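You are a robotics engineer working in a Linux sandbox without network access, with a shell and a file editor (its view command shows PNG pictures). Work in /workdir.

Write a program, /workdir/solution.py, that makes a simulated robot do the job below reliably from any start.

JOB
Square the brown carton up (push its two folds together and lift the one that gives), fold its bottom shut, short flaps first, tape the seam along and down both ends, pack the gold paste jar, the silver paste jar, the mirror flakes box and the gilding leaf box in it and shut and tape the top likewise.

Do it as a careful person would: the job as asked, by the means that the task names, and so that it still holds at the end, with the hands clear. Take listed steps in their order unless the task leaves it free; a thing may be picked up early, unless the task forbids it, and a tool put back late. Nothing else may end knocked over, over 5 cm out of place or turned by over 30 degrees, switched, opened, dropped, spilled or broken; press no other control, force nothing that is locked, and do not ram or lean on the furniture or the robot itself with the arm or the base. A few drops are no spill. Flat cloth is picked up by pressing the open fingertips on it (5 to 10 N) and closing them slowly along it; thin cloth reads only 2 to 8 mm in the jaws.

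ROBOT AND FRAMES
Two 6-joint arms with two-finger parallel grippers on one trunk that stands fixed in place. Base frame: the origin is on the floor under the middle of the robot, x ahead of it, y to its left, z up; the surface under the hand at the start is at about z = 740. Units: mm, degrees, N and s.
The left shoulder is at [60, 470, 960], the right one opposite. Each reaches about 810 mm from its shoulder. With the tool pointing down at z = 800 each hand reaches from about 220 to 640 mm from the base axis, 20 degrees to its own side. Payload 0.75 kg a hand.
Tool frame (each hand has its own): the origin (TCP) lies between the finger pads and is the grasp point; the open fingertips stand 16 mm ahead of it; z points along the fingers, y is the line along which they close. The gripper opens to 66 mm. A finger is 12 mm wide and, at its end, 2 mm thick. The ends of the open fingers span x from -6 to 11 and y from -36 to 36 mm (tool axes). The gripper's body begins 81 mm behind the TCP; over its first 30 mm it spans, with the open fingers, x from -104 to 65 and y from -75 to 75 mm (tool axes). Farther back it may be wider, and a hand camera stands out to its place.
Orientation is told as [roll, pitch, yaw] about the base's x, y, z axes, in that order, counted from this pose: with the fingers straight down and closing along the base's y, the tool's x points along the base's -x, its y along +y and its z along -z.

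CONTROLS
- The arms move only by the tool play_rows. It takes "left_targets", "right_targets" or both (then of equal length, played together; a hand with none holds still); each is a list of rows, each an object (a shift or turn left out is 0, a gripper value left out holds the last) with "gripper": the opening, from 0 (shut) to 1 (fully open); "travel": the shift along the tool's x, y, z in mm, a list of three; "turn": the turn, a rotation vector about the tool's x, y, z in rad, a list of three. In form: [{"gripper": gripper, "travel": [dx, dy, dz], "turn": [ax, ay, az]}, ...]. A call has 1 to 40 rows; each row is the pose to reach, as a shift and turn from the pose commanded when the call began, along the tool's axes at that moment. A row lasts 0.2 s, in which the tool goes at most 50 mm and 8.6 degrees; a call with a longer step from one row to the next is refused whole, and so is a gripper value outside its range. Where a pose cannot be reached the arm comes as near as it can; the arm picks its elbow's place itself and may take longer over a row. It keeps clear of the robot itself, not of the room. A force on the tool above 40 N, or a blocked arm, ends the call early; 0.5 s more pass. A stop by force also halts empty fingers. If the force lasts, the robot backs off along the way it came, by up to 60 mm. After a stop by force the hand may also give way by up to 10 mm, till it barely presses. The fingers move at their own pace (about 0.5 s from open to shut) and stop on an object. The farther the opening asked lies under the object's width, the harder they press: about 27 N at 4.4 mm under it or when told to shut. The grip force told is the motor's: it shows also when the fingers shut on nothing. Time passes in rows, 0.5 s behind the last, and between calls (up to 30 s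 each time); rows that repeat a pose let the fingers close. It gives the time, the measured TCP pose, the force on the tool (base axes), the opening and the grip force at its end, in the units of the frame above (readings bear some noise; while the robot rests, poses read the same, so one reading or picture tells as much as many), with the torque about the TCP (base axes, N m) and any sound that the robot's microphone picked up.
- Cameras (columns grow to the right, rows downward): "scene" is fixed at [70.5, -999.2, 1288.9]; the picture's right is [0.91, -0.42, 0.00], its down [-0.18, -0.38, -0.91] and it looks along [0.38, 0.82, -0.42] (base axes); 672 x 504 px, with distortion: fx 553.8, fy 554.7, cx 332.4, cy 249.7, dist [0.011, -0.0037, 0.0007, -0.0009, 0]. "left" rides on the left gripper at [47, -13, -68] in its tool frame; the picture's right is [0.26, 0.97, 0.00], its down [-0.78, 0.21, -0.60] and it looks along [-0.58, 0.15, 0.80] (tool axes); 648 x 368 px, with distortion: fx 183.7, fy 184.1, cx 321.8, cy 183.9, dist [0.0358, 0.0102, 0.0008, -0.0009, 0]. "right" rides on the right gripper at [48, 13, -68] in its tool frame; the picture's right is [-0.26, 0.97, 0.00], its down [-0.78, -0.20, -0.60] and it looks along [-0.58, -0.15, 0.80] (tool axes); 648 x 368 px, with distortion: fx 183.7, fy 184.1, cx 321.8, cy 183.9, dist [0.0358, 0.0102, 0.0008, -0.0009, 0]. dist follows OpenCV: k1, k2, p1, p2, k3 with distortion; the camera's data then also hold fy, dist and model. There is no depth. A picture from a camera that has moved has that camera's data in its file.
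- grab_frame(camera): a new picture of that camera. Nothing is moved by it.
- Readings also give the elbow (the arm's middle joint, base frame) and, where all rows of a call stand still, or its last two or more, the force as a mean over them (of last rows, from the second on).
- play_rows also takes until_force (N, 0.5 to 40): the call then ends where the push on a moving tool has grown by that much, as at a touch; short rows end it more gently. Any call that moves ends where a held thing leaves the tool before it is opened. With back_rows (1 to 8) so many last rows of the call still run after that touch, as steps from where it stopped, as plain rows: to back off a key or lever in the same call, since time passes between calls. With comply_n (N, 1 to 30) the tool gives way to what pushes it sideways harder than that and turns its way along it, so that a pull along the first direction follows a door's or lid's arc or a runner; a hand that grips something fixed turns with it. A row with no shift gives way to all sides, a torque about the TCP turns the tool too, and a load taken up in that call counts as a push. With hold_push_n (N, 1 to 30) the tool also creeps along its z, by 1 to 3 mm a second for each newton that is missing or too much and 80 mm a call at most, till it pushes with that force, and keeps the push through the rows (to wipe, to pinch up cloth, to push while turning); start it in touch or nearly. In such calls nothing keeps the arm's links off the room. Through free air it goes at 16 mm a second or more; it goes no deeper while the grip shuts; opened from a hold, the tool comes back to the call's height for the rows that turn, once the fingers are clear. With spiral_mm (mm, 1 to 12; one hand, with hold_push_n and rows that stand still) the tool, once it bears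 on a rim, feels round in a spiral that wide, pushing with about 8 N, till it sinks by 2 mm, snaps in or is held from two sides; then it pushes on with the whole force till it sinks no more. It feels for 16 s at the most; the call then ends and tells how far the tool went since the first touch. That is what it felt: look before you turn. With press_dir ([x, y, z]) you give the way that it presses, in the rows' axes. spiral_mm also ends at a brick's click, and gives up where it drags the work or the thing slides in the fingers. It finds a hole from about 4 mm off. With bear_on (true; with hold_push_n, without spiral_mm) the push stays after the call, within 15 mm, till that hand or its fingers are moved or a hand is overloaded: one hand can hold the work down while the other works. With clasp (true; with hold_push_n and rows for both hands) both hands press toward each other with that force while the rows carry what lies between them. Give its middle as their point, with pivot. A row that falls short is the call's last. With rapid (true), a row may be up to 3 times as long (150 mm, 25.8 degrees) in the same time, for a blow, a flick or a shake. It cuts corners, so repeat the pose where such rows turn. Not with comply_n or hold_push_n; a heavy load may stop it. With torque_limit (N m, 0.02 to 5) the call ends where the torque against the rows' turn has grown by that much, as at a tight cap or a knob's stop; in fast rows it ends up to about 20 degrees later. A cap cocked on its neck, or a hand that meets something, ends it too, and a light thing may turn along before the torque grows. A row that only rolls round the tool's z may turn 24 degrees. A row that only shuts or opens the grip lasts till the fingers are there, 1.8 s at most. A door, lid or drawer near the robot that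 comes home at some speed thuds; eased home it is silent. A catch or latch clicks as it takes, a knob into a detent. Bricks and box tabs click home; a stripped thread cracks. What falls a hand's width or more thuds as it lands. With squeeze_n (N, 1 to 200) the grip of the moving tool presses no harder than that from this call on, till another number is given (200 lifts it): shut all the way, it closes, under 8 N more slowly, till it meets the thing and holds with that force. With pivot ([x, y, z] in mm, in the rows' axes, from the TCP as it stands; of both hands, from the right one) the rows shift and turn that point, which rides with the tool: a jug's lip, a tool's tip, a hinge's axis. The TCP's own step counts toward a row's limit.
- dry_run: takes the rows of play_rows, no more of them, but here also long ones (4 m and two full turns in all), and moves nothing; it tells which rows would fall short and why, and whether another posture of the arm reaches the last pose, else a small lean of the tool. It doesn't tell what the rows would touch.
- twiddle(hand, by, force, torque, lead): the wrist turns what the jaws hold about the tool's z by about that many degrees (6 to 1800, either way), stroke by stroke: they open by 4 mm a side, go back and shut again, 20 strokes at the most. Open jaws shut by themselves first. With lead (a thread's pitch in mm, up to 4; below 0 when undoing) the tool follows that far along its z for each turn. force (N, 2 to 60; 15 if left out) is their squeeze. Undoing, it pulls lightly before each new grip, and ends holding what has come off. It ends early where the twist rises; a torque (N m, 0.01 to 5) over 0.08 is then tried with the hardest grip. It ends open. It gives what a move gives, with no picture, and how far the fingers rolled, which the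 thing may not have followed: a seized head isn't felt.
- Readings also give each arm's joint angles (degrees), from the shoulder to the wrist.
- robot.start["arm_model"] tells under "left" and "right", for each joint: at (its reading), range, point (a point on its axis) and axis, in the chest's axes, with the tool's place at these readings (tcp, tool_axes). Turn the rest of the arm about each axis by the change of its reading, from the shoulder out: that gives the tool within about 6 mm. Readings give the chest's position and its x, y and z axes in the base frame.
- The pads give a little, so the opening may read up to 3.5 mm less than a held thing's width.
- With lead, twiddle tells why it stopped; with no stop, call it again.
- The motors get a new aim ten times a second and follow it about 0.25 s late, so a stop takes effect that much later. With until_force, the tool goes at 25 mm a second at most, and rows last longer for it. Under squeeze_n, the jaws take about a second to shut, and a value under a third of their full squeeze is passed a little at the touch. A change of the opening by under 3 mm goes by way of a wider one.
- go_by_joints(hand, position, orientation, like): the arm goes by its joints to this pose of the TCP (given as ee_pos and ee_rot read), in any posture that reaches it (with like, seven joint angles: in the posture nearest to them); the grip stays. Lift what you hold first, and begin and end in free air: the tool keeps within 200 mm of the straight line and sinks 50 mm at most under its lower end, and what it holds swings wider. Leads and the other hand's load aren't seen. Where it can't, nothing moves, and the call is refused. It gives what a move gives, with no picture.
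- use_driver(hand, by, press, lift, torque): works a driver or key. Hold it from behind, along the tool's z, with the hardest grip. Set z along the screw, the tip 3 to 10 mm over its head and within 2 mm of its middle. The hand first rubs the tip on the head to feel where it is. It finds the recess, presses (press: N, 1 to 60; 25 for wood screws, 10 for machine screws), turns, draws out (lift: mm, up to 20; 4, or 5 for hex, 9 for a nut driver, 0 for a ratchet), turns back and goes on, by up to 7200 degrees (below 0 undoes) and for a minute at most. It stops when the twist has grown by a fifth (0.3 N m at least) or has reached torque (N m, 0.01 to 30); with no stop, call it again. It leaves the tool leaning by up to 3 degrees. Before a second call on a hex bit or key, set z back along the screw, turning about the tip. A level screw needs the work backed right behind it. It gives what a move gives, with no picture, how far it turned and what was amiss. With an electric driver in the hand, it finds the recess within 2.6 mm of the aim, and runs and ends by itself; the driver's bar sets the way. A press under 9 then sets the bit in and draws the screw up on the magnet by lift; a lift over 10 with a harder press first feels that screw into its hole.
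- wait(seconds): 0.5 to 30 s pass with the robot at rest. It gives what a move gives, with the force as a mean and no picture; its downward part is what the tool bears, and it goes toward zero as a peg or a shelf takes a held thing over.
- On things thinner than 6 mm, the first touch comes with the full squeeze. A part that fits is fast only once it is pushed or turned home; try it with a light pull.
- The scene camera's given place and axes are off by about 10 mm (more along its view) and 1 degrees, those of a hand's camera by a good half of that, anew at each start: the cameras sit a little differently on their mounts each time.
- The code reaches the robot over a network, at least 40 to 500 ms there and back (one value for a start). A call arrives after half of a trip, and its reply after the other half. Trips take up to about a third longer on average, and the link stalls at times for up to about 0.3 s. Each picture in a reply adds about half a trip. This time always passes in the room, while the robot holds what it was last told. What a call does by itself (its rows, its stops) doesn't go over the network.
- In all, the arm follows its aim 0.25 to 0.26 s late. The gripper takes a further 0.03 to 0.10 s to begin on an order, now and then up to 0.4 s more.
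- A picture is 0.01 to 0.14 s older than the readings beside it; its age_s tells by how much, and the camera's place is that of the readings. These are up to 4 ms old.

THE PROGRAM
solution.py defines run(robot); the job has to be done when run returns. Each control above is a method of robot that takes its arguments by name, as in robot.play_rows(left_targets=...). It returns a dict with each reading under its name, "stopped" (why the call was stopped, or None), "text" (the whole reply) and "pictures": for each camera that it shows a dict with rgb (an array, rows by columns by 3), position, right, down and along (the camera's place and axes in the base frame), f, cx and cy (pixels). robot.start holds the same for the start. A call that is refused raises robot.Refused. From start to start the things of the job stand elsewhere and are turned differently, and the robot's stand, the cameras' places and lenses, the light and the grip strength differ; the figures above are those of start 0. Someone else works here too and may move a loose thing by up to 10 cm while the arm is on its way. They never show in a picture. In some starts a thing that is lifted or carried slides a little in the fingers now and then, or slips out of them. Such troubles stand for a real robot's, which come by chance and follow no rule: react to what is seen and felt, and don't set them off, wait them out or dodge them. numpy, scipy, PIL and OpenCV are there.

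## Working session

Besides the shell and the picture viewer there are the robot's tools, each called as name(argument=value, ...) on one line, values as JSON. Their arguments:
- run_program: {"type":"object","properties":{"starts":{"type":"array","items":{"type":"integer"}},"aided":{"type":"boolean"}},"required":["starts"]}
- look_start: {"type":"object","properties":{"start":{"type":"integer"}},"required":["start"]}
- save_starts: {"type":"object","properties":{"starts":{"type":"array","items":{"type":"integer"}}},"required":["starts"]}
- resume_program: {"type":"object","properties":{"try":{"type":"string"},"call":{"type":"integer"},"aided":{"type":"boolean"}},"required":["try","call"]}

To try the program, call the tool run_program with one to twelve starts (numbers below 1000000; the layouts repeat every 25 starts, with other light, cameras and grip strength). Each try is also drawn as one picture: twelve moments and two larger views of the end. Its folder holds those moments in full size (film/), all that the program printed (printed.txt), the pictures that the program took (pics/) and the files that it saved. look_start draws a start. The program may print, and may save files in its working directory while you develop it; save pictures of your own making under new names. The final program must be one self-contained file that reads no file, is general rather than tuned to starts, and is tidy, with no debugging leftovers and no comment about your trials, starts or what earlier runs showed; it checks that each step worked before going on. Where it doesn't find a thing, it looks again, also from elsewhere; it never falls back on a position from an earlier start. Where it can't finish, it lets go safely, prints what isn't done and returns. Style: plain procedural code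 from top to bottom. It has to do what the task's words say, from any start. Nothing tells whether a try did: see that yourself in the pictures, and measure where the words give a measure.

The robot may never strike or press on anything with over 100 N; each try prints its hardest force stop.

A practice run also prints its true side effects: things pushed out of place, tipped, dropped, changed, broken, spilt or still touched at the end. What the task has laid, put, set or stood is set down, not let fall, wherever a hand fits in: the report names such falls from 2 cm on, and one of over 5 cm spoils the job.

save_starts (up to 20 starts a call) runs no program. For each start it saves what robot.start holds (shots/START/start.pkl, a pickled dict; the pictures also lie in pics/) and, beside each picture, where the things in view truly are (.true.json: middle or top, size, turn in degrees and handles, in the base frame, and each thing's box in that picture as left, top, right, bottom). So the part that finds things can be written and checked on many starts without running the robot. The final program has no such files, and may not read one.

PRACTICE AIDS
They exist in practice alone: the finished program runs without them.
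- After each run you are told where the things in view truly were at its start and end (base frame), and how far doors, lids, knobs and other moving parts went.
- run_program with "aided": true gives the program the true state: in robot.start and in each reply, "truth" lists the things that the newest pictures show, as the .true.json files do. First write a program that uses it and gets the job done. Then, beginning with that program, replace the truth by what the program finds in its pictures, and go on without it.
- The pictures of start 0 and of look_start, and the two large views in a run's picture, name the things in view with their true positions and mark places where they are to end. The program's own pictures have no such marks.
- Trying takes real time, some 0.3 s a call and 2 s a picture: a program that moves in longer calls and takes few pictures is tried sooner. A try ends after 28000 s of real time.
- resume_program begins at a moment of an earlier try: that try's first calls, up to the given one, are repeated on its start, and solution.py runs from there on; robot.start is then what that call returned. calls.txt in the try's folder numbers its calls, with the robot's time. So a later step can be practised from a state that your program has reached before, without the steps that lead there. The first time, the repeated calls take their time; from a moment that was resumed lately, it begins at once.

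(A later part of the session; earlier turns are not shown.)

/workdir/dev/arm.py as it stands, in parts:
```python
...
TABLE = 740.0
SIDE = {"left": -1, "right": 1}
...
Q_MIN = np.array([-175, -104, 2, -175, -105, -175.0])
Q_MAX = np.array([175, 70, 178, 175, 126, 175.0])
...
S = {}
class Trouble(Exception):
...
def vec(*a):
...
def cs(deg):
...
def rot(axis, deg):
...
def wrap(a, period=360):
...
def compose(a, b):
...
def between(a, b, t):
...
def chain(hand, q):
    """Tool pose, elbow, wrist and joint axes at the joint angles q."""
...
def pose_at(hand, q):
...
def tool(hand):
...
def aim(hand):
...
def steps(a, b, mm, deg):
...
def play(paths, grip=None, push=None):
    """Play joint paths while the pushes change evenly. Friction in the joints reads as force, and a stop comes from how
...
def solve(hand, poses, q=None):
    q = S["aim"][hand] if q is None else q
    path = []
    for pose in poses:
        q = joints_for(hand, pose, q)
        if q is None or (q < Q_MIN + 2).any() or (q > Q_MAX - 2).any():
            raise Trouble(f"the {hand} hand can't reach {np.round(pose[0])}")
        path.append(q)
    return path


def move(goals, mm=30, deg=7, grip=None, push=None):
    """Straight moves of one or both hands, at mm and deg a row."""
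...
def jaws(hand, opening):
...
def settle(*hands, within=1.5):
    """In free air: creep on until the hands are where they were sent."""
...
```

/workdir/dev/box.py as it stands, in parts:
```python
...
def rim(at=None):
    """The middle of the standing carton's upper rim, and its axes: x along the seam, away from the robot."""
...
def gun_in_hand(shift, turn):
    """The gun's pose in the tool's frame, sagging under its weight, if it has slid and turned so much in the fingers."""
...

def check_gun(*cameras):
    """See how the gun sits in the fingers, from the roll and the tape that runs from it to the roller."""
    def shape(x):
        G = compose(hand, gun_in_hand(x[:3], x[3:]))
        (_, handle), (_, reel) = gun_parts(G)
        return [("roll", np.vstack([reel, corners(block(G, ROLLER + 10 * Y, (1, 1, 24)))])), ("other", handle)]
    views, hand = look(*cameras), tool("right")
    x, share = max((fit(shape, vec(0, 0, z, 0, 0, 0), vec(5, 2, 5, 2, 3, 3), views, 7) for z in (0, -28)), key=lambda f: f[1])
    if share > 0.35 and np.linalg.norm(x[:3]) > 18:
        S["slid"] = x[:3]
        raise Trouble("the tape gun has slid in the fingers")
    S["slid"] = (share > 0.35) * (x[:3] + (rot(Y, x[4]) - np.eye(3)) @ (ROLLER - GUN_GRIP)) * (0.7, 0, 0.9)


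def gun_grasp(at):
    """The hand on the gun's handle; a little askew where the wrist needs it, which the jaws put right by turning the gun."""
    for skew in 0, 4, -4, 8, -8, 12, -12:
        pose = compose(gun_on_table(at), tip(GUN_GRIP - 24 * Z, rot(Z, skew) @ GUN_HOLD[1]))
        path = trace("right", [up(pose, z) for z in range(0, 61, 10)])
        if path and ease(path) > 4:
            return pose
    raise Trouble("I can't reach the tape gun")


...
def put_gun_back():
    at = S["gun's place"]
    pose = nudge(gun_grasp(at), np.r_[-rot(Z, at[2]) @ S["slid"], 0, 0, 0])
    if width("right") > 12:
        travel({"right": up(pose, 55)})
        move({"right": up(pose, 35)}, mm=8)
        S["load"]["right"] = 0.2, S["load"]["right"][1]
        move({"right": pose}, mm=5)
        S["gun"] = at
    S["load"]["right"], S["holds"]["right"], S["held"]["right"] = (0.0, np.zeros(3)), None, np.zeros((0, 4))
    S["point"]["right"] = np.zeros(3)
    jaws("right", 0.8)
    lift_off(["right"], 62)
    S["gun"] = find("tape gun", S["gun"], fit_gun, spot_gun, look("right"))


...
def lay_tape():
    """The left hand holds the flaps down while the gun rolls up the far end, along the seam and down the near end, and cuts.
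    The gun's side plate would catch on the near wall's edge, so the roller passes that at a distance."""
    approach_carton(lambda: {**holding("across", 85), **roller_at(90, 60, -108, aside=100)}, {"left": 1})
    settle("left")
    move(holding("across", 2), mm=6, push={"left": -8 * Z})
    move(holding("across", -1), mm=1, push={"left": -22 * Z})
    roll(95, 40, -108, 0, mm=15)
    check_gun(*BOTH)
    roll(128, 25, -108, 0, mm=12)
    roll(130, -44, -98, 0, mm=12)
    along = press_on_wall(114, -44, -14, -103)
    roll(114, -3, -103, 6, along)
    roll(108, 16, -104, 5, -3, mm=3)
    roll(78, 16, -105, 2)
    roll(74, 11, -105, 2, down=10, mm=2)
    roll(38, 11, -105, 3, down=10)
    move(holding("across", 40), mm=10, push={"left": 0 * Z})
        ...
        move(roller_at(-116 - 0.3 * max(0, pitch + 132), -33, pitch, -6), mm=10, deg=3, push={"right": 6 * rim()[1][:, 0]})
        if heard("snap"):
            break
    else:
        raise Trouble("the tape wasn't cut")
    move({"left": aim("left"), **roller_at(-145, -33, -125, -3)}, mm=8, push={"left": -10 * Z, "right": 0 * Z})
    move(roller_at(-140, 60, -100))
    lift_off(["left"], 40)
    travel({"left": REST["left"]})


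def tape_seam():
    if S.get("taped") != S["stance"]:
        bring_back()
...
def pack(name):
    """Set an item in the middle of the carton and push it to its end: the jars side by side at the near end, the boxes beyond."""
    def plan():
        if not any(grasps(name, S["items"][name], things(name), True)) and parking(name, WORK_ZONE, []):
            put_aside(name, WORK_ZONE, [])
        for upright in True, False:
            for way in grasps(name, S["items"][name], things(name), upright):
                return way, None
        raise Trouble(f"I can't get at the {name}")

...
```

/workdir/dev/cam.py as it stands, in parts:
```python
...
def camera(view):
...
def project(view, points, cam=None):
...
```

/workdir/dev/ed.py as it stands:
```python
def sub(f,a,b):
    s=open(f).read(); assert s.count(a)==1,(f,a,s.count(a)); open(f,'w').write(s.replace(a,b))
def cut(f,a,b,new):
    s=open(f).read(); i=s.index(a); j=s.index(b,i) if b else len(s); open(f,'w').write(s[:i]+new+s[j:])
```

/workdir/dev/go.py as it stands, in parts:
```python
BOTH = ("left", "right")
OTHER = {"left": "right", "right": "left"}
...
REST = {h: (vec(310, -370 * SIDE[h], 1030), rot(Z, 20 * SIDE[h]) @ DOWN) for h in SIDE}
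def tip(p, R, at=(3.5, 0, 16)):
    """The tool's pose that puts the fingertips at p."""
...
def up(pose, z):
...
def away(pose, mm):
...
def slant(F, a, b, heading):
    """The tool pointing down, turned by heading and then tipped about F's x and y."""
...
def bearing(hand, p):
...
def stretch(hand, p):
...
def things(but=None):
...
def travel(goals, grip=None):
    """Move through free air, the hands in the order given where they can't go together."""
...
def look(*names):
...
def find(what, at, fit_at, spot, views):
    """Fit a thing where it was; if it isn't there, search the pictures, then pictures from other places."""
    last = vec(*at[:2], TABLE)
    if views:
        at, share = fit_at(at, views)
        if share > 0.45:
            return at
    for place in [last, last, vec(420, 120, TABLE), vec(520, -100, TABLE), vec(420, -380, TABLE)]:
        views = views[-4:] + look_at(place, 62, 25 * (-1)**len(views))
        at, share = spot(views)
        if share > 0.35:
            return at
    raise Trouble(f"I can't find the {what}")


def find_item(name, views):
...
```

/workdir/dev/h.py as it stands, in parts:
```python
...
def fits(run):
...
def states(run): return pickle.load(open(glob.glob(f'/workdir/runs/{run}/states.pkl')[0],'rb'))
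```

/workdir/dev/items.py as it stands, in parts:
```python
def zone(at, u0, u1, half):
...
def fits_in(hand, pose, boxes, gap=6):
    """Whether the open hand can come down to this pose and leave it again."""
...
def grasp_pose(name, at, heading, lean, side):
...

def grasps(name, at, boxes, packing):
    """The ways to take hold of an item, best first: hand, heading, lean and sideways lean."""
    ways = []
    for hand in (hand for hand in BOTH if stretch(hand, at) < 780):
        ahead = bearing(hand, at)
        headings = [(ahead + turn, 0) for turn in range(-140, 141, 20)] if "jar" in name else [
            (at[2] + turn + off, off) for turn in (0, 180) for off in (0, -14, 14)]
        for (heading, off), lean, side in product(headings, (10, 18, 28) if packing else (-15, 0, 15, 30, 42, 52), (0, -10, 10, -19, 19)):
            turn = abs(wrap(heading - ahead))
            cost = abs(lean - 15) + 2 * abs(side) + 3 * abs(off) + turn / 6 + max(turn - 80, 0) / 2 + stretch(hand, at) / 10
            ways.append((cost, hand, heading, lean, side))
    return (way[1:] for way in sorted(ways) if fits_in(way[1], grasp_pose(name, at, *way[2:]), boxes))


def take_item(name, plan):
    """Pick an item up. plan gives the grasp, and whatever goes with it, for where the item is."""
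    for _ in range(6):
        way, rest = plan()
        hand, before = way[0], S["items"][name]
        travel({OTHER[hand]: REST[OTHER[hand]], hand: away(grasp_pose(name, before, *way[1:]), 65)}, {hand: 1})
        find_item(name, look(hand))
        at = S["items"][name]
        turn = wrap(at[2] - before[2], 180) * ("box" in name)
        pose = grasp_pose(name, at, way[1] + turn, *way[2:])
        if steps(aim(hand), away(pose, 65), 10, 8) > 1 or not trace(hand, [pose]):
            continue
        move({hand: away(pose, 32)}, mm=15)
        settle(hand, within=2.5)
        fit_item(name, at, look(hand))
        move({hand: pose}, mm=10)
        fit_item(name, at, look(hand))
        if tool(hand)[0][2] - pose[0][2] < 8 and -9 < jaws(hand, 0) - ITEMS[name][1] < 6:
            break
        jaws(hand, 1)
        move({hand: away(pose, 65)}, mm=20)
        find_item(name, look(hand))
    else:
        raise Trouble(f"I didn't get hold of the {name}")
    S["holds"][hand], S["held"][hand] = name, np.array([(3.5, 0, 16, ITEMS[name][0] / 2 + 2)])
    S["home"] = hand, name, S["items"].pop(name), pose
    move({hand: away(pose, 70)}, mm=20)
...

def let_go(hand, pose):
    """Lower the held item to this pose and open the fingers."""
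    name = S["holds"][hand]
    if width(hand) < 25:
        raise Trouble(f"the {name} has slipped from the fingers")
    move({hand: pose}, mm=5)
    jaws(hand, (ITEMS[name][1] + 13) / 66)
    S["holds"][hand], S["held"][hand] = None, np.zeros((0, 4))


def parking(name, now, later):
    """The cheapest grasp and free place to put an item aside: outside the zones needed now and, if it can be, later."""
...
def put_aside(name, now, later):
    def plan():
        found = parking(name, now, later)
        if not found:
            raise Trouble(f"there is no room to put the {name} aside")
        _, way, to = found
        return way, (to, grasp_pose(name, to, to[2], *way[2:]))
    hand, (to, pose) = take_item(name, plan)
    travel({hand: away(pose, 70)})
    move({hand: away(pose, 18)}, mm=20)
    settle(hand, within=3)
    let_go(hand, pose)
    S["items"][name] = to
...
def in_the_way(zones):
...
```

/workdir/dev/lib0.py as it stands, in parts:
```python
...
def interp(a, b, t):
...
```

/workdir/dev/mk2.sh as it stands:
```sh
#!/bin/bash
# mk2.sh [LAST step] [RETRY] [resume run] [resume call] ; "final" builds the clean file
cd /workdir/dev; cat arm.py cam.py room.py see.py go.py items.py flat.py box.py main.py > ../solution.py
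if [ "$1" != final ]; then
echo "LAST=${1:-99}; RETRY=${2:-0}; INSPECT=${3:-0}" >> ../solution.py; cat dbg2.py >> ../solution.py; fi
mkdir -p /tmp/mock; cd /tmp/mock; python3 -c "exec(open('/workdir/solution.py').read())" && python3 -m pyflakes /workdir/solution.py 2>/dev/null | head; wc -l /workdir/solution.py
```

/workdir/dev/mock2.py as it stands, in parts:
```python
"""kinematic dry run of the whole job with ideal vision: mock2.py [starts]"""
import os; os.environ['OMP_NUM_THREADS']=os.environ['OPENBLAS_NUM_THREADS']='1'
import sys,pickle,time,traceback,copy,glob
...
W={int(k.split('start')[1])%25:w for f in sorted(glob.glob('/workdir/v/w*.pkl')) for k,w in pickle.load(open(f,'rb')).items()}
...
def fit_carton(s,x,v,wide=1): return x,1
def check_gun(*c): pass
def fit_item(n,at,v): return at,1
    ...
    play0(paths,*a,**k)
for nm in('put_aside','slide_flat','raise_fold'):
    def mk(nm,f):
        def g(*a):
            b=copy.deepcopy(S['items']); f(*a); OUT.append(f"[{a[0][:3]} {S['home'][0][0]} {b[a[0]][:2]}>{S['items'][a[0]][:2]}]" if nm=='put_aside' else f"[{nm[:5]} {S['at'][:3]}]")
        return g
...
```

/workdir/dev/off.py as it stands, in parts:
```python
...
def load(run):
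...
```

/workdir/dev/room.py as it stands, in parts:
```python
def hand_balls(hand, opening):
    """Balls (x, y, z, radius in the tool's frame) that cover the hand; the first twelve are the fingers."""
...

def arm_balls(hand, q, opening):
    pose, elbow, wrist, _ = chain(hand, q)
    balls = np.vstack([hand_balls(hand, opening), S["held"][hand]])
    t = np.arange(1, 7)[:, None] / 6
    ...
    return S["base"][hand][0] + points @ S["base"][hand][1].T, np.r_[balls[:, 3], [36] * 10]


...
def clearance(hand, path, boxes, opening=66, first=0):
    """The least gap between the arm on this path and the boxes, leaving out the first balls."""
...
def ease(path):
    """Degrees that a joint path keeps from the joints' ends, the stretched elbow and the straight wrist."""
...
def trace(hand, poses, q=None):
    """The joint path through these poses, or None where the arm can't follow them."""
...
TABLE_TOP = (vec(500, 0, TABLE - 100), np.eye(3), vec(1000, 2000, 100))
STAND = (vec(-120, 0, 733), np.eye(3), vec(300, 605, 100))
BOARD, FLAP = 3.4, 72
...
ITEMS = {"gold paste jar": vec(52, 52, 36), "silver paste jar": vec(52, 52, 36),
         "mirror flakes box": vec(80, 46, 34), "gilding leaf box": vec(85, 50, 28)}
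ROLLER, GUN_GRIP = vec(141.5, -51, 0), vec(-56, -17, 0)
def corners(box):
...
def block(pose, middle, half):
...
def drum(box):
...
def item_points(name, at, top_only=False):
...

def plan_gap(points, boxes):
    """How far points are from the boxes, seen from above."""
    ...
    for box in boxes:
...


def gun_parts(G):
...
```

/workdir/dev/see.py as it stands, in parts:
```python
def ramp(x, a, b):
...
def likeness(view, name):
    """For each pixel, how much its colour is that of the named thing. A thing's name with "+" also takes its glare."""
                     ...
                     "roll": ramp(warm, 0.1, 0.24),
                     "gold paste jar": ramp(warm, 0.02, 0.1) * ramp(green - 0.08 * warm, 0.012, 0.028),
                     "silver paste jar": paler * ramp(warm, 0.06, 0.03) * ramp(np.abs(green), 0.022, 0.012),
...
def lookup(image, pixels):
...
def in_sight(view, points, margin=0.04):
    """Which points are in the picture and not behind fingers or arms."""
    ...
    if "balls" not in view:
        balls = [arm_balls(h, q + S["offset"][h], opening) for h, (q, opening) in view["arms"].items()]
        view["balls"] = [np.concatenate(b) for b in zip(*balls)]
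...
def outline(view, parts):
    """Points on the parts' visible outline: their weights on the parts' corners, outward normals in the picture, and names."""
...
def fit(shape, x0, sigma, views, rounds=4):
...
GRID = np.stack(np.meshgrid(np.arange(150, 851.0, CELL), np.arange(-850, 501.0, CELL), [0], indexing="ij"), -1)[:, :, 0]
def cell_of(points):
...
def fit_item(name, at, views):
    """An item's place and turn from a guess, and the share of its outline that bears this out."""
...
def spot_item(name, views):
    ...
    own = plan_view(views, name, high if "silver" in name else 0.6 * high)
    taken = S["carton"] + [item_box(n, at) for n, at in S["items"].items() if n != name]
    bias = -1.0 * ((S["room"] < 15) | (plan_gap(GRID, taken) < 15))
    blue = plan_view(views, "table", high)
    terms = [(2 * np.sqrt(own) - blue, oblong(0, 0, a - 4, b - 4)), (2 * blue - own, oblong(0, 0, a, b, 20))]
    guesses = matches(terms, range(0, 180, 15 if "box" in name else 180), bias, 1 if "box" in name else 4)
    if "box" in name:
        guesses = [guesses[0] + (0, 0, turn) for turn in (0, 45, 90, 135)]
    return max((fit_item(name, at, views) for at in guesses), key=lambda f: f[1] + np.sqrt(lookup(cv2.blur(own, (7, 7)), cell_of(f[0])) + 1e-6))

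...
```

View /workdir/v/a.png

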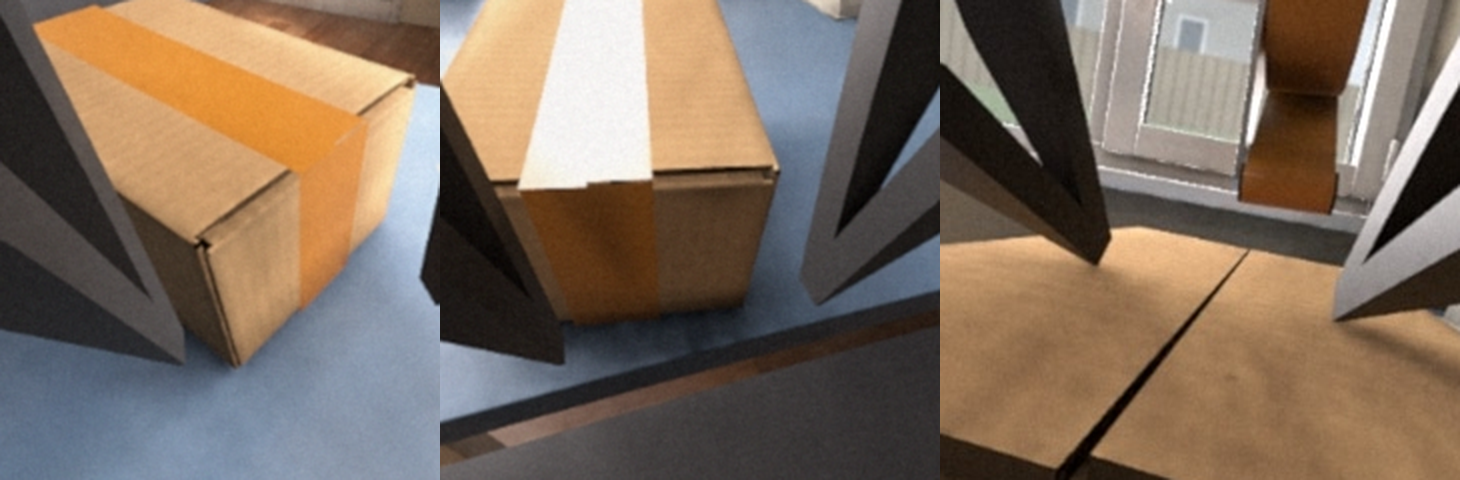

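```bash
cd /workdir/dev; cat > t9.py <<'E'
exec(open('h.py').read())
import re
lat=lambda x:(x[:3]+(rot(x[3:],1)-np.eye(3))@(ROLLER-GUN_GRIP)); ims=[]
for run in sorted(glob.glob('/workdir/runs/'+sys.argv[1])):
  for d in fits(run.split('/')[-1]):
    if d['kind']!='held' or d['views'][0]['name']!='left': continue
    S.update(d['S']); L,v=d['views']; hand=pose_at('right',v['q']+S['offset']['right']); t=vec(*re.findall(r'-?\d+',d['true']))
    def shape(x):
        G = compose(hand, gun_in_hand(x[:3], x[3:]))
        (_, handle), (_, reel) = gun_parts(G)
        return [("roll",reel),("roll",drum(block(G,ROLLER,(11,11,24)))),("roll",G[0]+np.array([(x,y,z) for x,y in((70,51),(149,-43)) for z in(-24,24)])@G[1].T), ("other", handle)]
    print(run[-11:],d['n'],t.astype(int),'true %.0f'%lat(t[:6])[2],end=' ')
    for vs in [L],[v],[L,v]:
        x,sh=fit(shape,np.zeros(6),vec(5,2,5,2,3,3),vs,7); print('|',x.round().astype(int),'%.0f'%lat(x)[2],round(sh,2),end=' ')
    print()
    im=cv2.resize(L['rgb'][...,::-1],None,fx=3,fy=3)
    for xx,c in (t[:6],(0,255,0)),(x,(255,255,0)):
        w,_,_=outline(L,shape(xx))
        for p in project(L,w@np.vstack([p for _,p in shape(xx)])): cv2.circle(im,tuple(map(int,3*p+1)),2,c,-1)
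    o,F=rim()
    for u,w in [(u,0) for u in range(-40,101,20)]+[(100,w) for w in range(-70,71,20)]: cv2.circle(im,tuple(map(int,3*project(L,o+F@vec(u,w,BOARD))+1)),2,(255,0,0),-1)
    ims.append(im[240:900,660:1320][::-1,::-1])
cv2.imwrite('../v/a.png',np.hstack(ims[-3:]))
E
python3 t9.py '054*'
```

```text
054_start77 455 [ -3   0   0  -2  -1   0  85 -13  38] true 5 | [0 0 0 0 0 0] -0 0.0 | [-1  0 -1  0  0  1] -1 0.3 | [-1  0 -1  0  0  1] -1 0.3 
```

View /workdir/v/a.png

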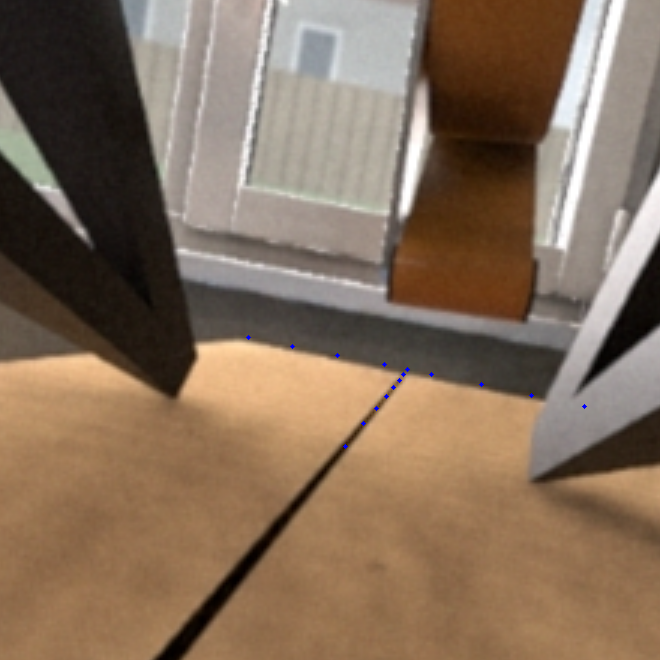

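```bash
cd /workdir/dev; sed -i "s/S.update(d\['S'\]); L,v/S.update(d['S']); S['held']['right']=np.zeros((0,4)); L,v/" t9.py; python3 t9.py '054*'
```

```text
054_start77 455 [ -3   0   0  -2  -1   0  85 -13  38] true 5 | [-3  0 -4 -1 -2 -4] 4 0.94 | [-1  0 -1  0  0  1] -1 0.3 | [-2  1 -2  1 -2 -1] 4 0.88 
```

View /workdir/v/a.png

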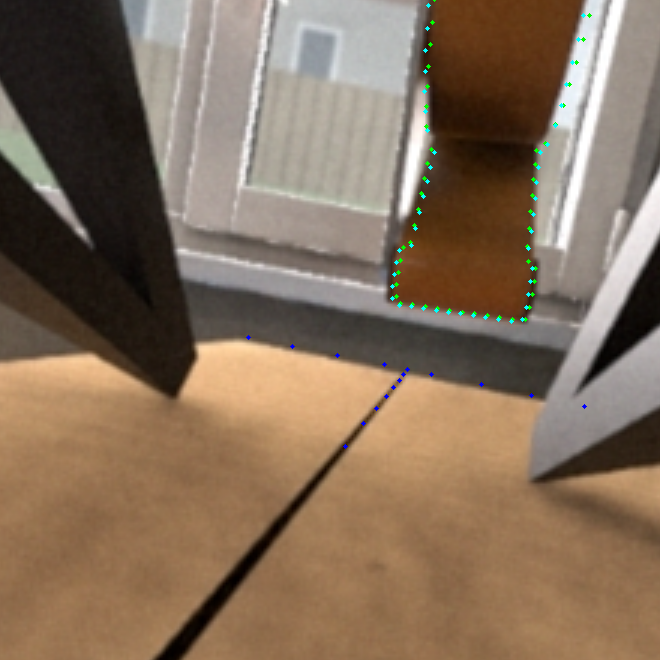

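```bash
cd /workdir/dev; python3 - <<'E'
exec(open('ed.py').read())
cut('box.py','def check_gun(','def gun_grasp(','''def check_gun(*cameras):
    """See how the gun sits in the fingers, from the roll, the roller and the tape between them."""
    def shape(x):
        G = compose(hand, gun_in_hand(x[:3], x[3:]))
        band = G[0] + np.array([(*end, z) for end in ((70, 51), (149, -43)) for z in (-24, 24)]) @ G[1].T
        return [gun_parts(G)[1], ("roll", drum(block(G, ROLLER, (11, 11, 24)))), ("roll", band), ("other", gun_parts(G)[0][1])]
    views, hand = [dict(view, held=dict.fromkeys(SIDE, NOTHING)) for view in look(*cameras)], tool("right")
    x, share = max((fit(shape, vec(0, 0, z, 0, 0, 0), vec(5, 2, 5, 2, 3, 3), views, 7) for z in (0, -28)), key=lambda f: f[1] + f[0][2] / 200)
    if share > 0.4 and np.linalg.norm(x[:3]) > 18:
        S["slid"] = x[:3]
        raise Trouble("the tape gun has slid in the fingers")
    return (share > 0.4) * (x[:3] + (rot(x[3:], 1) - np.eye(3)) @ (ROLLER - GUN_GRIP)) * (1, 0, 1)


''')
sub('box.py','    check_gun(*BOTH)\n','    S["slid"] = check_gun(*BOTH)\n')
sub('box.py','''    travel({"left": REST["left"]})


def tape_seam''','''    travel({"left": REST["left"]})
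    S["slid"] = S["slid"] * X


def tape_seam''')
sub('room.py','''def arm_balls(hand, q, opening):
    pose, elbow, wrist, _ = chain(hand, q)
    balls = np.vstack([hand_balls(hand, opening), S["held"][hand]])''','''def arm_balls(hand, q, opening, held=None):
    pose, elbow, wrist, _ = chain(hand, q)
    balls = np.vstack([hand_balls(hand, opening), (held or S["held"])[hand]])''')
sub('see.py','arm_balls(h, q + S["offset"][h], opening)','arm_balls(h, q + S["offset"][h], opening, view.get("held"))')
import re
for f in 'arm.py items.py box.py main.py'.split():
    s=open(f).read(); open(f,'w').write(s.replace('np.zeros((0, 4))','NOTHING'))
sub('arm.py','\nS = {}\n','NOTHING = np.zeros((0, 4))\n\nS = {}\n')
sub('see.py','''    bias = -1.0 * ((S["room"] < 15) | (plan_gap(GRID, taken) < 15))
''','''    bias = -1.0 * ((S["room"] < 15) | (plan_gap(GRID, taken) < 15))
    if "clutter" in S:
        bias -= 3 * ramp(np.linalg.norm(GRID[..., :2] - S["items"][name][:2], axis=-1), 130, 500)
''')
sub('go.py','''        at, share = fit_at(at, views)
        if share > 0.45:
            return at''','''        at, share = fit_at(at, views)
        if share > (0.28 if np.linalg.norm(at[:2] - last[:2]) < 6 else 0.45):
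            return at''')
cut('items.py','def grasps(','def let_go(','''def grasps(name, at, boxes, packing):
    """The ways to take hold of an item, best first: hand, heading, lean and sideways lean."""
    ways = []
    for hand in (hand for hand in BOTH if stretch(hand, at) < 760):
        ahead = bearing(hand, at)
        headings = [(ahead + turn, 0) for turn in range(-140, 141, 20)] if "jar" in name else [
            (at[2] + turn + off, off) for turn in (0, 180) for off in (0, -14, 14)]
        for (heading, off), lean, side in product(headings, (10, 18, 28) if packing else (-15, 0, 15, 30, 42), (0, -7, 7)):
            turn = abs(wrap(heading - ahead))
            cost = abs(lean - 15) + 3 * abs(side) + 3 * abs(off) + turn / 6 + max(turn - 80, 0) / 2 + stretch(hand, at) / 10
            ways.append((cost, hand, heading, lean, side))
    return (way[1:] for way in sorted(ways) if fits_in(way[1], grasp_pose(name, at, *way[2:]), boxes))


def still_there(name, hand):
    before = S["items"][name]
    find_item(name, look(hand))
    return np.linalg.norm(S["items"][name][:2] - before[:2]) < 5


def take_item(name, plan):
    """Pick an item up. plan gives the grasp, and whatever goes with it, for where the item is."""
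    for _ in range(6):
        way, rest = plan()
        hand, before = way[0], S["items"][name]
        travel({OTHER[hand]: REST[OTHER[hand]], hand: away(grasp_pose(name, before, *way[1:]), 65)}, {hand: 1})
        find_item(name, look(hand))
        at = S["items"][name]
        turn = wrap(at[2] - before[2], 180) * ("box" in name)
        pose = grasp_pose(name, at, way[1] + turn, *way[2:])
        if steps(aim(hand), away(pose, 65), 10, 8) > 1 or not trace(hand, [pose]):
            continue
        move({hand: away(pose, 32)}, mm=15)
        settle(hand, within=2.5)
        if still_there(name, hand) and steps(aim(hand), pose, 35, 1) < 1:
            move({hand: pose}, mm=10)
            if tool(hand)[0][2] - pose[0][2] < 8 and -9 < jaws(hand, 0) - ITEMS[name][1] < 6:
                break
            jaws(hand, 1)
            move({hand: away(pose, 65)}, mm=20)
            find_item(name, look(hand))
    else:
        raise Trouble(f"I didn't get hold of the {name}")
    S["holds"][hand], S["held"][hand] = name, np.array([(3.5, 0, 16, ITEMS[name][0] / 2 + 2)])
    S["home"] = hand, name, S["items"].pop(name), pose
    move({hand: away(pose, 70)}, mm=20)
    return hand, rest


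def plan_drag(name):
    """A hand, and its poses with the fingertips on the item, that draw the item to where it can be grasped."""
    at, boxes = S["items"][name], things(name)
    hands = sorted(BOTH, key=lambda hand: stretch(hand, at))
    for packing, far, turn, hand in product((True, False), (70, 110, 150, 200), (0, 30, -30, 60, -60, 100, -100, 140, -140), hands):
        places = np.linspace(at, at - far * vec(*cs(bearing(hand, at) + turn), 0), 9)
        rims = np.array([item_points(name, place) for place in places])
        gaps = np.min([plan_gap(rims, boxes), lookup(S["clutter"], cell_of(rims)), lookup(S["room"], cell_of(rims))], (0, 2))
        points = np.array([vec(*p[:2] - 10 * ramp(stretch(hand, p), 720, 750) * vec(*cs(bearing(hand, p))), TABLE + ITEMS[name][2]) for p in places])
        leans = np.interp(stretch(hand, points), [450, 600, 700, 750], [0, 18, 41, 54])
        for heading, more in ((0, 0), (0, 20), (70, 15), (-70, 15), (0, -20)) if gaps[1:].min() > min(gaps[0], 8) - 1 else ():
            poses = [tip(p, slant(rot(Z, bearing(hand, p) + heading), 0, -lean - more, 0), (8, 0, 16)) for p, lean in zip(points, leans)]
            path = trace(hand, [up(poses[0], 40), *poses, up(poses[-1], 40)])
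            if path and ease(path) > 1 and clearance(hand, path, boxes + [STAND, TABLE_TOP], 20) > 4 and all(
                    any(grasps(name, place, boxes, packing)) for place in places[[-1, -3]]):
                return hand, poses, places[-1]
    raise Trouble(f"I can't get at the {name}")


def drag(name):
    hand, poses, to = plan_drag(name)
    travel({OTHER[hand]: REST[OTHER[hand]], hand: up(poses[0], 40)}, {hand: 0.3})
    if still_there(name, hand) and steps(aim(hand), poses[0], 43, 1) < 1:
        move({hand: up(poses[0], 8)}, mm=10)
        move({hand: poses[0]}, mm=3, push={hand: -7 * Z})
        play({hand: solve(hand, [between(a, b, t) for a, b in zip(poses, poses[1:]) for t in (0.33, 0.67, 1)])})
        move({hand: up(poses[-1], 15)}, mm=5, push={hand: 0 * Z})
        move({hand: up(poses[-1], 50)}, grip={hand: 1})
        S["items"][name] = to
        find_item(name, look(hand))


def bring_in_reach(name):
    for _ in range(4):
        if not any(grasps(name, S["items"][name], things(name), False)):
            drag(name)


''')
sub('items.py','''    def plan():
        found = parking(name, now, later)''','''    def plan():
        bring_in_reach(name)
        found = parking(name, now, later)''')
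sub('items.py','''            found = parking(name, now, later)
            if found and (name in urgent or found[0] < 2000):
                put_aside(name, now, later)
                break
        else:
            break
    if in_the_way(now):
        raise Trouble("I can't make room on the table")''','''            found = parking(name, now, later)
            if found and (name in urgent or found[0] < 2000):
                break
        else:
            if not urgent:
                return
            name = urgent[0]
        put_aside(name, now, later)
    if in_the_way(now):
        raise Trouble("I can't make room on the table")''')
sub('box.py','''    def plan():
        if not any(grasps(''','''    def plan():
        bring_in_reach(name)
        if not any(grasps(''')
sub('arm.py','(q < Q_MIN + 2).any() or (q > Q_MAX - 2).any()','(q < Q_MIN + 1).any() or (q > Q_MAX - 1).any()')
sub('mock2.py',"def check_gun(*c): pass","def check_gun(*c): return 0*Z")
sub('mock2.py',"for nm in('put_aside','slide_flat','raise_fold'):","for nm in('put_aside','slide_flat','raise_fold','drag'):")
sub('mock2.py',"""f"[{a[0][:3]} {S['home'][0][0]} {b[a[0]][:2]}>{S['items'][a[0]][:2]}]" if nm=='put_aside' else""","""f"[{a[0][:3]} {S['home'][0][0] if nm!='drag' else 'DRAG'} {b[a[0]][:2]}>{S['items'][a[0]][:2]}]" if nm in('put_aside','drag') else""")
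E
cat > t7.py <<'E'
exec(open('h.py').read())
import time
for run,name in (('053_start79','silver paste jar'),('053_start85','gold paste jar'),('053_start87','gilding leaf box'),('047_start57','silver paste jar')):
    st=states(run); k,s=st[max(st)]; S.update(s); at=S['items'][name]; print(run,at,{h:round(stretch(h,at)) for h in BOTH},S['offset'],list(grasps(name,at,things(name),False))[:2]); t=time.time()
    try: h,p,to=plan_drag(name); print(h,to,np.array(trace(h,p))[::4].tolist().__repr__()[:0],np.array(trace(h,p))[::4].round(),time.time()-t)
    except Trouble as e: print(e,time.time()-t)
E
python3 t7.py; python3 -c "
import pickle; s=pickle.load(open('/workdir/shots/0/start.pkl','rb')); print([j['range'] for j in s['arm_model']['left']['joints']] if 'joints' in s['arm_model']['left'] else s['arm_model']['left'].keys())"
```

```text
053_start79 [689.4  60.4  10.8] {'left': 751, 'right': 823} {'left': array([-0.4, -0.8,  0.8,  0.3,  0.5, -2.6]), 'right': array([ 0.4, -0.1, -0.1, -1.8, -1.7, -1.4])} []
left [597.2 120.4  10.8]  [[34. 65. 47. -1. 17.  1.]
 [34. 58. 55. -0. 27.  0.]
 [34. 52. 62. -0. 39.  0.]] 0.23537755012512207
053_start85 [676.4  -9.2  -8.4] {'left': 781, 'right': 770} {'left': array([-0.1,  0.6, -0.6,  0.3,  0. ,  1.8]), 'right': array([ 0.3, -0.2, -0.1, -1.9, -0.6, -0.5])} []
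I can't get at the gold paste jar 0.978184700012207
053_start87 [613.5  35.4  71.3] {'left': 704, 'right': 750} {'left': array([ 0.8,  0.2, -0.3, -5. , -1.8, -1.6]), 'right': array([-0.1, -0.2, -0.6,  0.5, -0.2, -1.1])} []
left [572.5 137.4  71.3]  [[37. 61. 52.  1. 24. -0.]
 [35. 55. 59.  1. 34. -0.]
 [32. 52. 63.  1. 44. -0.]] 0.1873154640197754
047_start57 [611.2 181.4  22. ] {'left': 622, 'right': 853} {'left': array([-0.5,  0.4, -0.4,  2.9, -0.5, -0.9]), 'right': array([-0.2,  0.2,  0.3,  1.8, -1.5,  1.4])} []
I can't get at the silver paste jar 0.7174007892608643
dict_keys(['at', 'range', 'point', 'axis', 'slides', 'tcp', 'tool_axes'])
```

```bash
cd /workdir/dev; python3 - <<'E'
exec(open('ed.py').read())
sub('items.py','10 * ramp(stretch(hand, p), 720, 750)','7 * ramp(stretch(hand, p), 735, 760)')
sub('items.py','[450, 600, 700, 750], [0, 18, 41, 54]','[450, 600, 700, 765], [0, 18, 41, 58]')
E
cat > t7.py <<'E'
exec(open('h.py').read())
import time
st=states('047_start57'); k,s=st[max(st)]; S.update(s); print(S['items'],S['holds'],S['held'])
st=states('053_start87'); k,s=st[max(st)]; S.update(s)
for name,yaw in ('gold paste jar',0),('gilding leaf box',60):
  print(name)
  for x in range(700,199,-50):
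    row=''
    for y in range(300,-301,-50):
        S['items']={name:vec(x,y,yaw)}; at=S['items'][name]
        if lookup(S['room'],cell_of(at))<15 or lookup(S['clutter'],cell_of(at))<25: c=' '
        elif plan_gap(item_points(name,at),[zone(S['at'],-104,104,74)]).min()<3: c='#'
        elif any(grasps(name,at,things(name),True)): c='.'
        elif any(grasps(name,at,things(name),False)): c='a'
        else:
            try: plan_drag(name); c='d'
            except Trouble: c='X'
        row+=c+' '
    print(x,row,flush=True)
E
time python3 t7.py
```

```text
{'mirror flakes box': array([612.9, 170.5, 264.4]), 'gilding leaf box': array([434.2, 247.5, 181.3]), 'silver paste jar': array([611.2, 181.4,  22. ])} {'left': None, 'right': None} {'left': array([], shape=(0, 4), dtype=float64), 'right': array([], shape=(0, 4), dtype=float64)}
gold paste jar
700     a a d X X X d a a . . 
650     . . a d d a a . . . . 
600     . . . . a . . . . . . 
550     . . . . X . . . . . . 
500     . . . . # # . . . . . 
450     . . . a # # # # . . . 
400     . . . # # # # # . . . 
350     . . a # # # # a . . . 
300     . . . # # # # . . . . 
250                           
200                           
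gilding leaf box
700     d d d X X X d a a . . 
650     d d d X X a a . . . . 
600     . . d X X . . . . . . 
550     . . . a X X . . . . . 
500     . . . . # # d a . . . 
450     . . . # # # # # . . . 
400     . . . # # # # # . . . 
350     . . # # # # # # a . . 
300     . . # # # # # . a . . 
250                           
200                           
real	0m14.144s
user	0m14.253s
sys	0m0.080s
```

```bash
cd /workdir/dev; python3 - <<'E'
exec(open('ed.py').read())
cut('items.py','def plan_drag(','def drag(','''def plan_drag(name):
    """A hand, and its poses with the fingertips on the item, that draw the item to where it can be grasped."""
    at, boxes = S["items"][name], things(name)
    low = [box for box in boxes if corners(box)[:, 2].min() < TABLE + 45]
    hands = sorted(BOTH, key=lambda hand: stretch(hand, at))
    for packing, far, turn, hand in product((True, False), (70, 110, 150, 200), sorted(range(-160, 161, 20), key=abs), hands):
        places = np.linspace(at, at - far * vec(*cs(bearing(hand, at) + turn), 0), 9)
        rims = np.array([item_points(name, place) for place in places])
        gaps = np.min([plan_gap(rims, low), lookup(S["clutter"], cell_of(rims)), lookup(S["room"], cell_of(rims))], (0, 2))
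        if gaps[1:].min() < min(gaps[0], 8) - 1 or not all(any(grasps(name, place, boxes, packing)) for place in places[-2:]):
            continue
        points = np.array([vec(*p[:2] - 7 * ramp(stretch(hand, p), 735, 760) * vec(*cs(bearing(hand, p))), TABLE + ITEMS[name][2]) for p in places])
        leans = np.interp(stretch(hand, points), [450, 600, 700, 765], [0, 14, 39, 58])
        for more, heading in product((0, 12, -12, 25), (0, 30, -30, 70, -70)):
            poses = [tip(p, slant(rot(Z, bearing(hand, p)), 0, -lean - more, heading), (8, 0, 16)) for p, lean in zip(points, leans)]
            path = trace(hand, [up(poses[0], 40), *poses, up(poses[-1], 40)])
            if path and ease(path) > 1 and clearance(hand, path, boxes + [STAND, TABLE_TOP], 10) > 4:
                return hand, poses, places[-1]
    raise Trouble(f"I can't get at the {name}")


''')
sub('items.py','{hand: 0.3})','{hand: 1})')
sub('items.py','''        move({hand: up(poses[0], 8)}, mm=10)
''','''        move({hand: up(poses[0], 10)}, mm=8, grip={hand: 0.15})
''')
sub('see.py','''    return max((fit_item(name, at, views) for at in guesses), key=lambda f: f[1] + np.sqrt(lookup(cv2.blur(own, (7, 7)), cell_of(f[0])) + 1e-6))''',
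'''    fits = [(at, share * (plan_gap(at, taken) > 12)) for at, share in (fit_item(name, guess, views) for guess in guesses)]
    return max(fits, key=lambda f: f[1] + np.sqrt(lookup(cv2.blur(own, (7, 7)), cell_of(f[0])) + 1e-6))''')
sub('see.py','''    taken = S["carton"] + [item_box''','''    taken = on_table(S["carton"]) + [item_box''')
sub('items.py','''    low = [box for box in boxes if corners(box)[:, 2].min() < TABLE + 45]
''','')
sub('items.py','plan_gap(rims, low)','plan_gap(rims, on_table(boxes))')
sub('room.py','def plan_gap(','''def on_table(boxes):
    return [box for box in boxes if corners(box)[:, 2].min() < TABLE + 45]


def plan_gap(''')
E
time python3 t7.py | tail -24 | grep -v "^2"; cat > t8.py <<'E'
exec(open('h.py').read())
for run in '047_start57','053_start85','053_start81','053_start87':
  for d in fits(run):
    if d['kind']=='item' and len(d['views'])>1 and 'survey' not in d['where']:
        S.update(d['S']); r=spot_item(d['args'][0],d['views']); print(run,d['n'],d['args'][0][:3],len(d['views']),'was',d['r'][0].round(),round(d['r'][1],2),'now',r[0].round(),round(r[1],2),'true',d['true'].round())
E
python3 t8.py
```

```text
gold paste jar
700     a a d X X d d a a . . 
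650     . . a d d a a . . . . 
600     . . . . a . . . . . . 
550     . . . . X . . . . . . 
500     . . . . # # . . . . . 
450     . . . a # # # # . . . 
400     . . . # # # # # . . . 
350     . . a # # # # a . . . 
300     . . . # # # # . . . . 
gilding leaf box
700     d d d X X X d a a . . 
650     d d d d d a a . . . . 
600     . . d d d . . . . . . 
550     . . . a X d . . . . . 
500     . . . . # # X a . . . 
450     . . . # # # # # . . . 
400     . . . # # # # # . . . 
350     . . # # # # # # a . . 
300     . . # # # # # . a . . 
047_start57 283 sil 4 was [611. 181.  22.] 0.54 now [507. 111.   8.] 0.58 true [ 505.  109. -119.]
053_start85 30 gol 2 was [ 398. -724.   -8.] 0.19 now [ 398. -724.   -8.] 0.19 true [627.  69. -94.]
053_start85 33 gol 4 was [ 398. -725.  -33.] 0.22 now [ 398. -725.  -33.] 0.22 true [627.  69. -94.]
053_start85 37 gol 7 was [ 399. -724.  -27.] 0.25 now [ 399. -724.  -27.] 0.25 true [627.  69. -94.]
053_start85 41 gol 7 was [ 392. -732.   57.] 0.32 now [ 392. -732.   57.] 0.32 true [627.  69. -94.]
053_start85 45 gol 7 was [628.  69.  -3.] 0.52 now [ 395. -730.   95.] 0.4 true [627.  69. -94.]
053_start85 289 gol 4 was [ 394. -732.  -13.] 0.32 now [678.  -8. -27.] 0.35 true [674.  -9. -94.]
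053_start85 293 gol 7 was [ 394. -732.   -8.] 0.36 now [677.  -8. -13.] 0.35 true [674.  -9. -94.]
053_start85 298 gol 3 was [ 398. -727.  -13.] 0.16 now [ 398. -727.  -13.] 0.16 true [674.  -9. -94.]
053_start85 301 gol 5 was [ 392. -732.  -17.] 0.18 now [ 392. -732.  -17.] 0.18 true [674.  -9. -94.]
053_start85 305 gol 7 was [676.  -9.  -8.] 0.67 now [ 395. -730.   64.] 0.32 true [674.  -9. -94.]
053_start81 33 gil 4 was [521.  -6.  18.] 0.76 now [521.  -6.  18.] 0.76 true [520.  -7.  17.]
053_start81 39 gil 4 was [521.  -6. 198.] 0.76 now [521.  -6. 198.] 0.76 true [520.  -7.  17.]
053_start87 367 sil 4 was [437.  80. -13.] 0.42 now [437.  80.  -8.] 0.41 true [ 437.   77. -177.]
real	0m49.200s
user	0m49.252s
sys	0m0.100s
```

```bash
cd /workdir/dev; cat > t8.py <<'E'
exec(open('h.py').read())
rows=[]
for run in sorted(glob.glob('/workdir/runs/047*')+glob.glob('/workdir/runs/053*')):
  run=run.split('/')[-1]; ims=[]; seen=set(); st=[]
  for d in fits(run):
    if d['kind']=='item' and 'gold' in d['args'][0] and d['true'][0]<2000:
        S.update(d['S'])
        for v in d['views'][::-1]:
            c=vec(*d['true'][:2],TABLE+18)
            if v['id'] in seen or not in_sight(v,c[None])[0]: continue
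            seen.add(v['id']); p=project(v,c); r=45*v['f']/((c-camera(v)[0])@camera(v)[1][:,2])
            M=np.array([[r/30,0,p[0]-r],[0,r/30,p[1]-r]]); w=lambda a:cv2.warpAffine(a,M,(60,60),flags=cv2.WARP_INVERSE_MAP|1)
            ims.append((r,np.hstack([w(v['rgb'][...,::-1].copy()),np.dstack([np.uint8(255*w(likeness(v,n).astype(np.float32))) for n in('gold paste jar+','gold paste jar','carton')])])))
  ims.sort(key=lambda i:-i[0]); ims=[ims[int(i)][1] for i in np.linspace(0,len(ims)-1,10)]; rows.append(np.hstack(ims)); print(run,end=' ')
cv2.imwrite('../v/a.png',np.vstack(rows))
E
python3 t8.py
```

```text
047_start50 047_start51 047_start55 047_start57 053_start77 053_start79 053_start81 053_start84 053_start85 053_start87 
```

View /workdir/v/a.png

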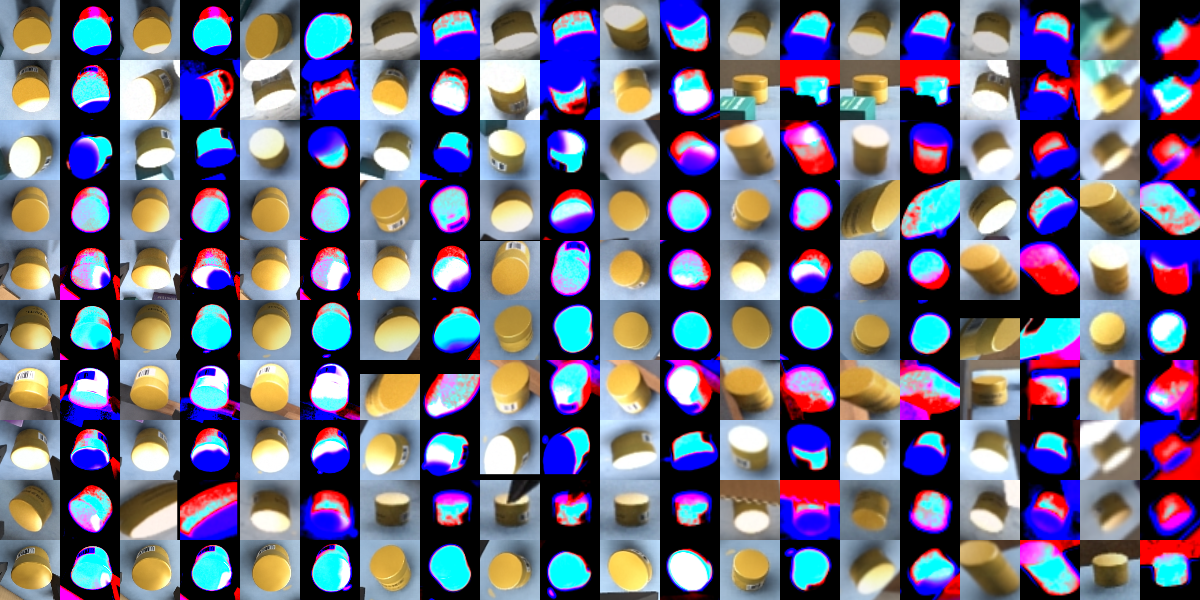

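```bash
cd /workdir/dev; python3 - <<'E'
exec(open('ed.py').read())
sub('see.py','''"gold paste jar": ramp(warm, 0.02, 0.1) * ramp(green - 0.08 * warm, 0.012, 0.028),''',
'''"gold paste jar": ramp(warm, 0.01, 0.08) * np.interp(green - 0.08 * warm, [-0.03, -0.01, 0.008, 0.025], [0, 0.55, 0.6, 1]),''')
E
cat > t6.py <<'E'
import os; os.environ['OMP_NUM_THREADS']=os.environ['OPENBLAS_NUM_THREADS']='1'
exec(open('h.py').read())
from multiprocessing import Pool
def job(run):
  run=run.split('/')[-1]; out=run[-6:]+' '; last={}
  for d in fits(run):
    if d['kind']=='item' and sys.argv[1] in d['args'][0] and d['true'][0]<2000 and 'item:1052' not in d['where']:
        S.update(d['S']); n=d['args'][0]; t=d['true']
        if len(d['views'])>1:
            S['items'][n]=t+(50,50,0); r=spot_item(n,d['views']); k='S%d'%len(d['views'])
        else: r=fit_item(n,t+(3,-3,2),d['views']); k=''
        e=np.linalg.norm(r[0][:2]-t[:2]); out+=f"{k}{n[:2] if sys.argv[1]==' ' else ''}:{r[1]:.2f}{'(E%d)'%e if e>4 else ''} ".replace('0.','')
  return out
for o in Pool(2).imap(job,sorted(sum((glob.glob('/workdir/runs/'+g) for g in sys.argv[2:]),[]))): print(o)
E
time python3 t6.py gold '047*' '053*'
```

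```text
tart50 S17:50(E4) :74(E4) 
tart51 S17:44 S3:67 :70 
tart55 S17:80(E5) 
tart57 S17:89 :91 :91 :77 
tart77 S17:80 :67 :67 :74 :86 :65 
tart79 S17:84(E5) :79 :84 
tart81 S17:88 :91 :86 :84 
tart84 S17:68 :84 :70 
tart85 S17:46 S2:00(E185) S4:00(E191) S7:47 S7:63 S7:77 :83 S4:43(E32) S7:47(E4) :00(E4) S3:17(E179) S5:13(E182) S7:83 
tart87 S17:85 :81 :79 
real	0m33.829s
user	0m50.279s
sys	0m3.487s
```

```bash
cd /workdir/dev; time python3 mock2.py 2>&1 | grep -E "TROUBLE|Error|DRAG|stand-|arms-|unreach" | sed -E 's/\[(slide|raise) \[[^]]*\]\]; //g; s/\[(gol|sil|mir|gil) [lr] [^;]*; //g' | cut -c1-330; ./mk2.sh 99 1 1
```

```text
L3 cpu14 sim860 calls397 pics137 [sil DRAG [ 390 -430]>[ 322 -414]]
L6 cpu14 sim787 calls349 pics114 stand-1 left square_up>make_room>put_aside>take_item:67; [raise [ 388 -190  -67]]
L12 cpu12 sim805 calls350 pics122 [gil DRAG [614  35]>[577  95]]
L15 cpu12 sim789 calls352 pics119 stand8 right tape_seam>take_gun>travel:213; stand5 right tape_seam>take_gun:220; stand5 right tape_seam>take_gun:222; stand5 right tape_seam>take_gun:224; stand5 right tape_seam>take_gun:226; stand5 right tape_seam>take_gun:234; elbow27 right ake_item>plan>bring_in_reach>drag>travel:93; [gil DRA
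L18 cpu14 sim822 calls363 pics122 [mir DRAG [ 624 -163]>[ 563 -196]]
L22 cpu15 sim515 calls236 pics83 TROUBLE pack the gilding leaf box: I can't get at the gilding leaf box [('pack', 412), ('take_item', 45), ('plan', 398), ('bring_in_reach', 107)]
L23 cpu10 sim811 calls362 pics122 [gil DRAG [ 655 -147]>[ 593 -180]]
2012 /workdir/solution.py
real	2m9.905s
user	4m8.035s
sys	0m1.665s
```

```bash
cd /workdir/dev; python3 mock2.py 22 3 15 | cut -c1-700; cat > t7.py <<'E'
exec(open('h.py').read())
import mock2,json
w=mock2.W[22]; print({n[:3]:(a.round(),round(stretch('left',a)),round(stretch('right',a))) for n,a in w['items'].items()})
for n in 13,16,20,24,22:
    T={}
    for f in glob.glob(f'/workdir/shots/{n}/pics/*.true.json'):
        j=json.load(open(f)); T.update({t['name']:t for t in (j if isinstance(j,list) else j.get('things',j.get('truth')))})
    print(n,[(k[:3],t['centre'][:2],t['yaw']) for k,t in T.items() if k in ITEMS or 'gun' in k])
E
python3 t7.py
```

```text
L22 cpu16 sim522 calls236 pics83 [mir l [428  64]>[360 170]]; [sil l [334  85]>[540 170]]; [slide [ 450 -120  -90]]; [raise [ 450 -130  -90]]; arms4 tape_seam>lay_tape>travel:313; TROUBLE pack the gilding leaf box: I can't get at the gilding leaf box [('pack', 412), ('take_item', 45), ('plan', 398), ('bring_in_reach', 107)]
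L3 cpu17 sim864 calls393 pics135 [gil l [464 127]>[480 150]]; [sil r [565 -47]>[ 390 -410]]; [mir l [452 -39]>[380 160]]; [gol l [374 -50]>[550 200]]; [slide [ 362 -136  -28]]; [mir l [380 160]>[350 190]]; [sil r [ 390 -410]>[ 390 -430]]; [slide [ 410 -100  -78]]; [raise [ 412 -110  -78]]; arms2 shut_flaps>hold_short_and_fold_long:139; arms4 shut_flaps>hold_short_and_fold_long>fold:37
L15 cpu6 sim194 calls85 pics48 [sil l [410  68]>[370 190]]; [gol l [310  99]>[280 150]]; [slide [ 410  -20 -104]]; [raise [ 408  -30 -104]]; TROUBLE tape the bottom: the tape doesn't hold the flaps [('tape_seam', 350)]
{'gol': (array([461., 159.,   2.]), 507, 746), 'mir': (array([428.,  64.,  -1.]), 548, 648), 'gil': (array([551.,  74., 195.]), 631, 733), 'sil': (array([334.,  85.,   5.]), 473, 619)}
13 [('gol', [586.0, 137.0], 128.0), ('sil', [299.0, 128.0], -148.0), ('mir', [461.0, 40.0], 99.0), ('gil', [434.0, 200.0], -126.0)]
16 [('gol', [306.0, 206.0], -113.0), ('sil', [565.0, 169.0], 111.0), ('mir', [337.0, 93.0], 121.0), ('gil', [454.0, 64.0], 109.0)]
20 [('gol', [294.0, -27.0], 60.0), ('sil', [473.0, 139.0], -171.0), ('mir', [432.0, 3.0], -130.0), ('gil', [560.0, 61.0], 3.0), ('red', [436.0, -530.0], 21.0)]
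24 [('gol', [410.0, 146.0], 35.0), ('sil', [496.0, 236.0], -112.0), ('mir', [504.0, 99.0], -111.0), ('gil', [636.0, 87.0], -11.0)]
22 [('gol', [452.0, 162.0], -73.0), ('sil', [326.0, 88.0], 12.0), ('mir', [420.0, 68.0], 178.0), ('gil', [543.0, 78.0], -165.0)]
```

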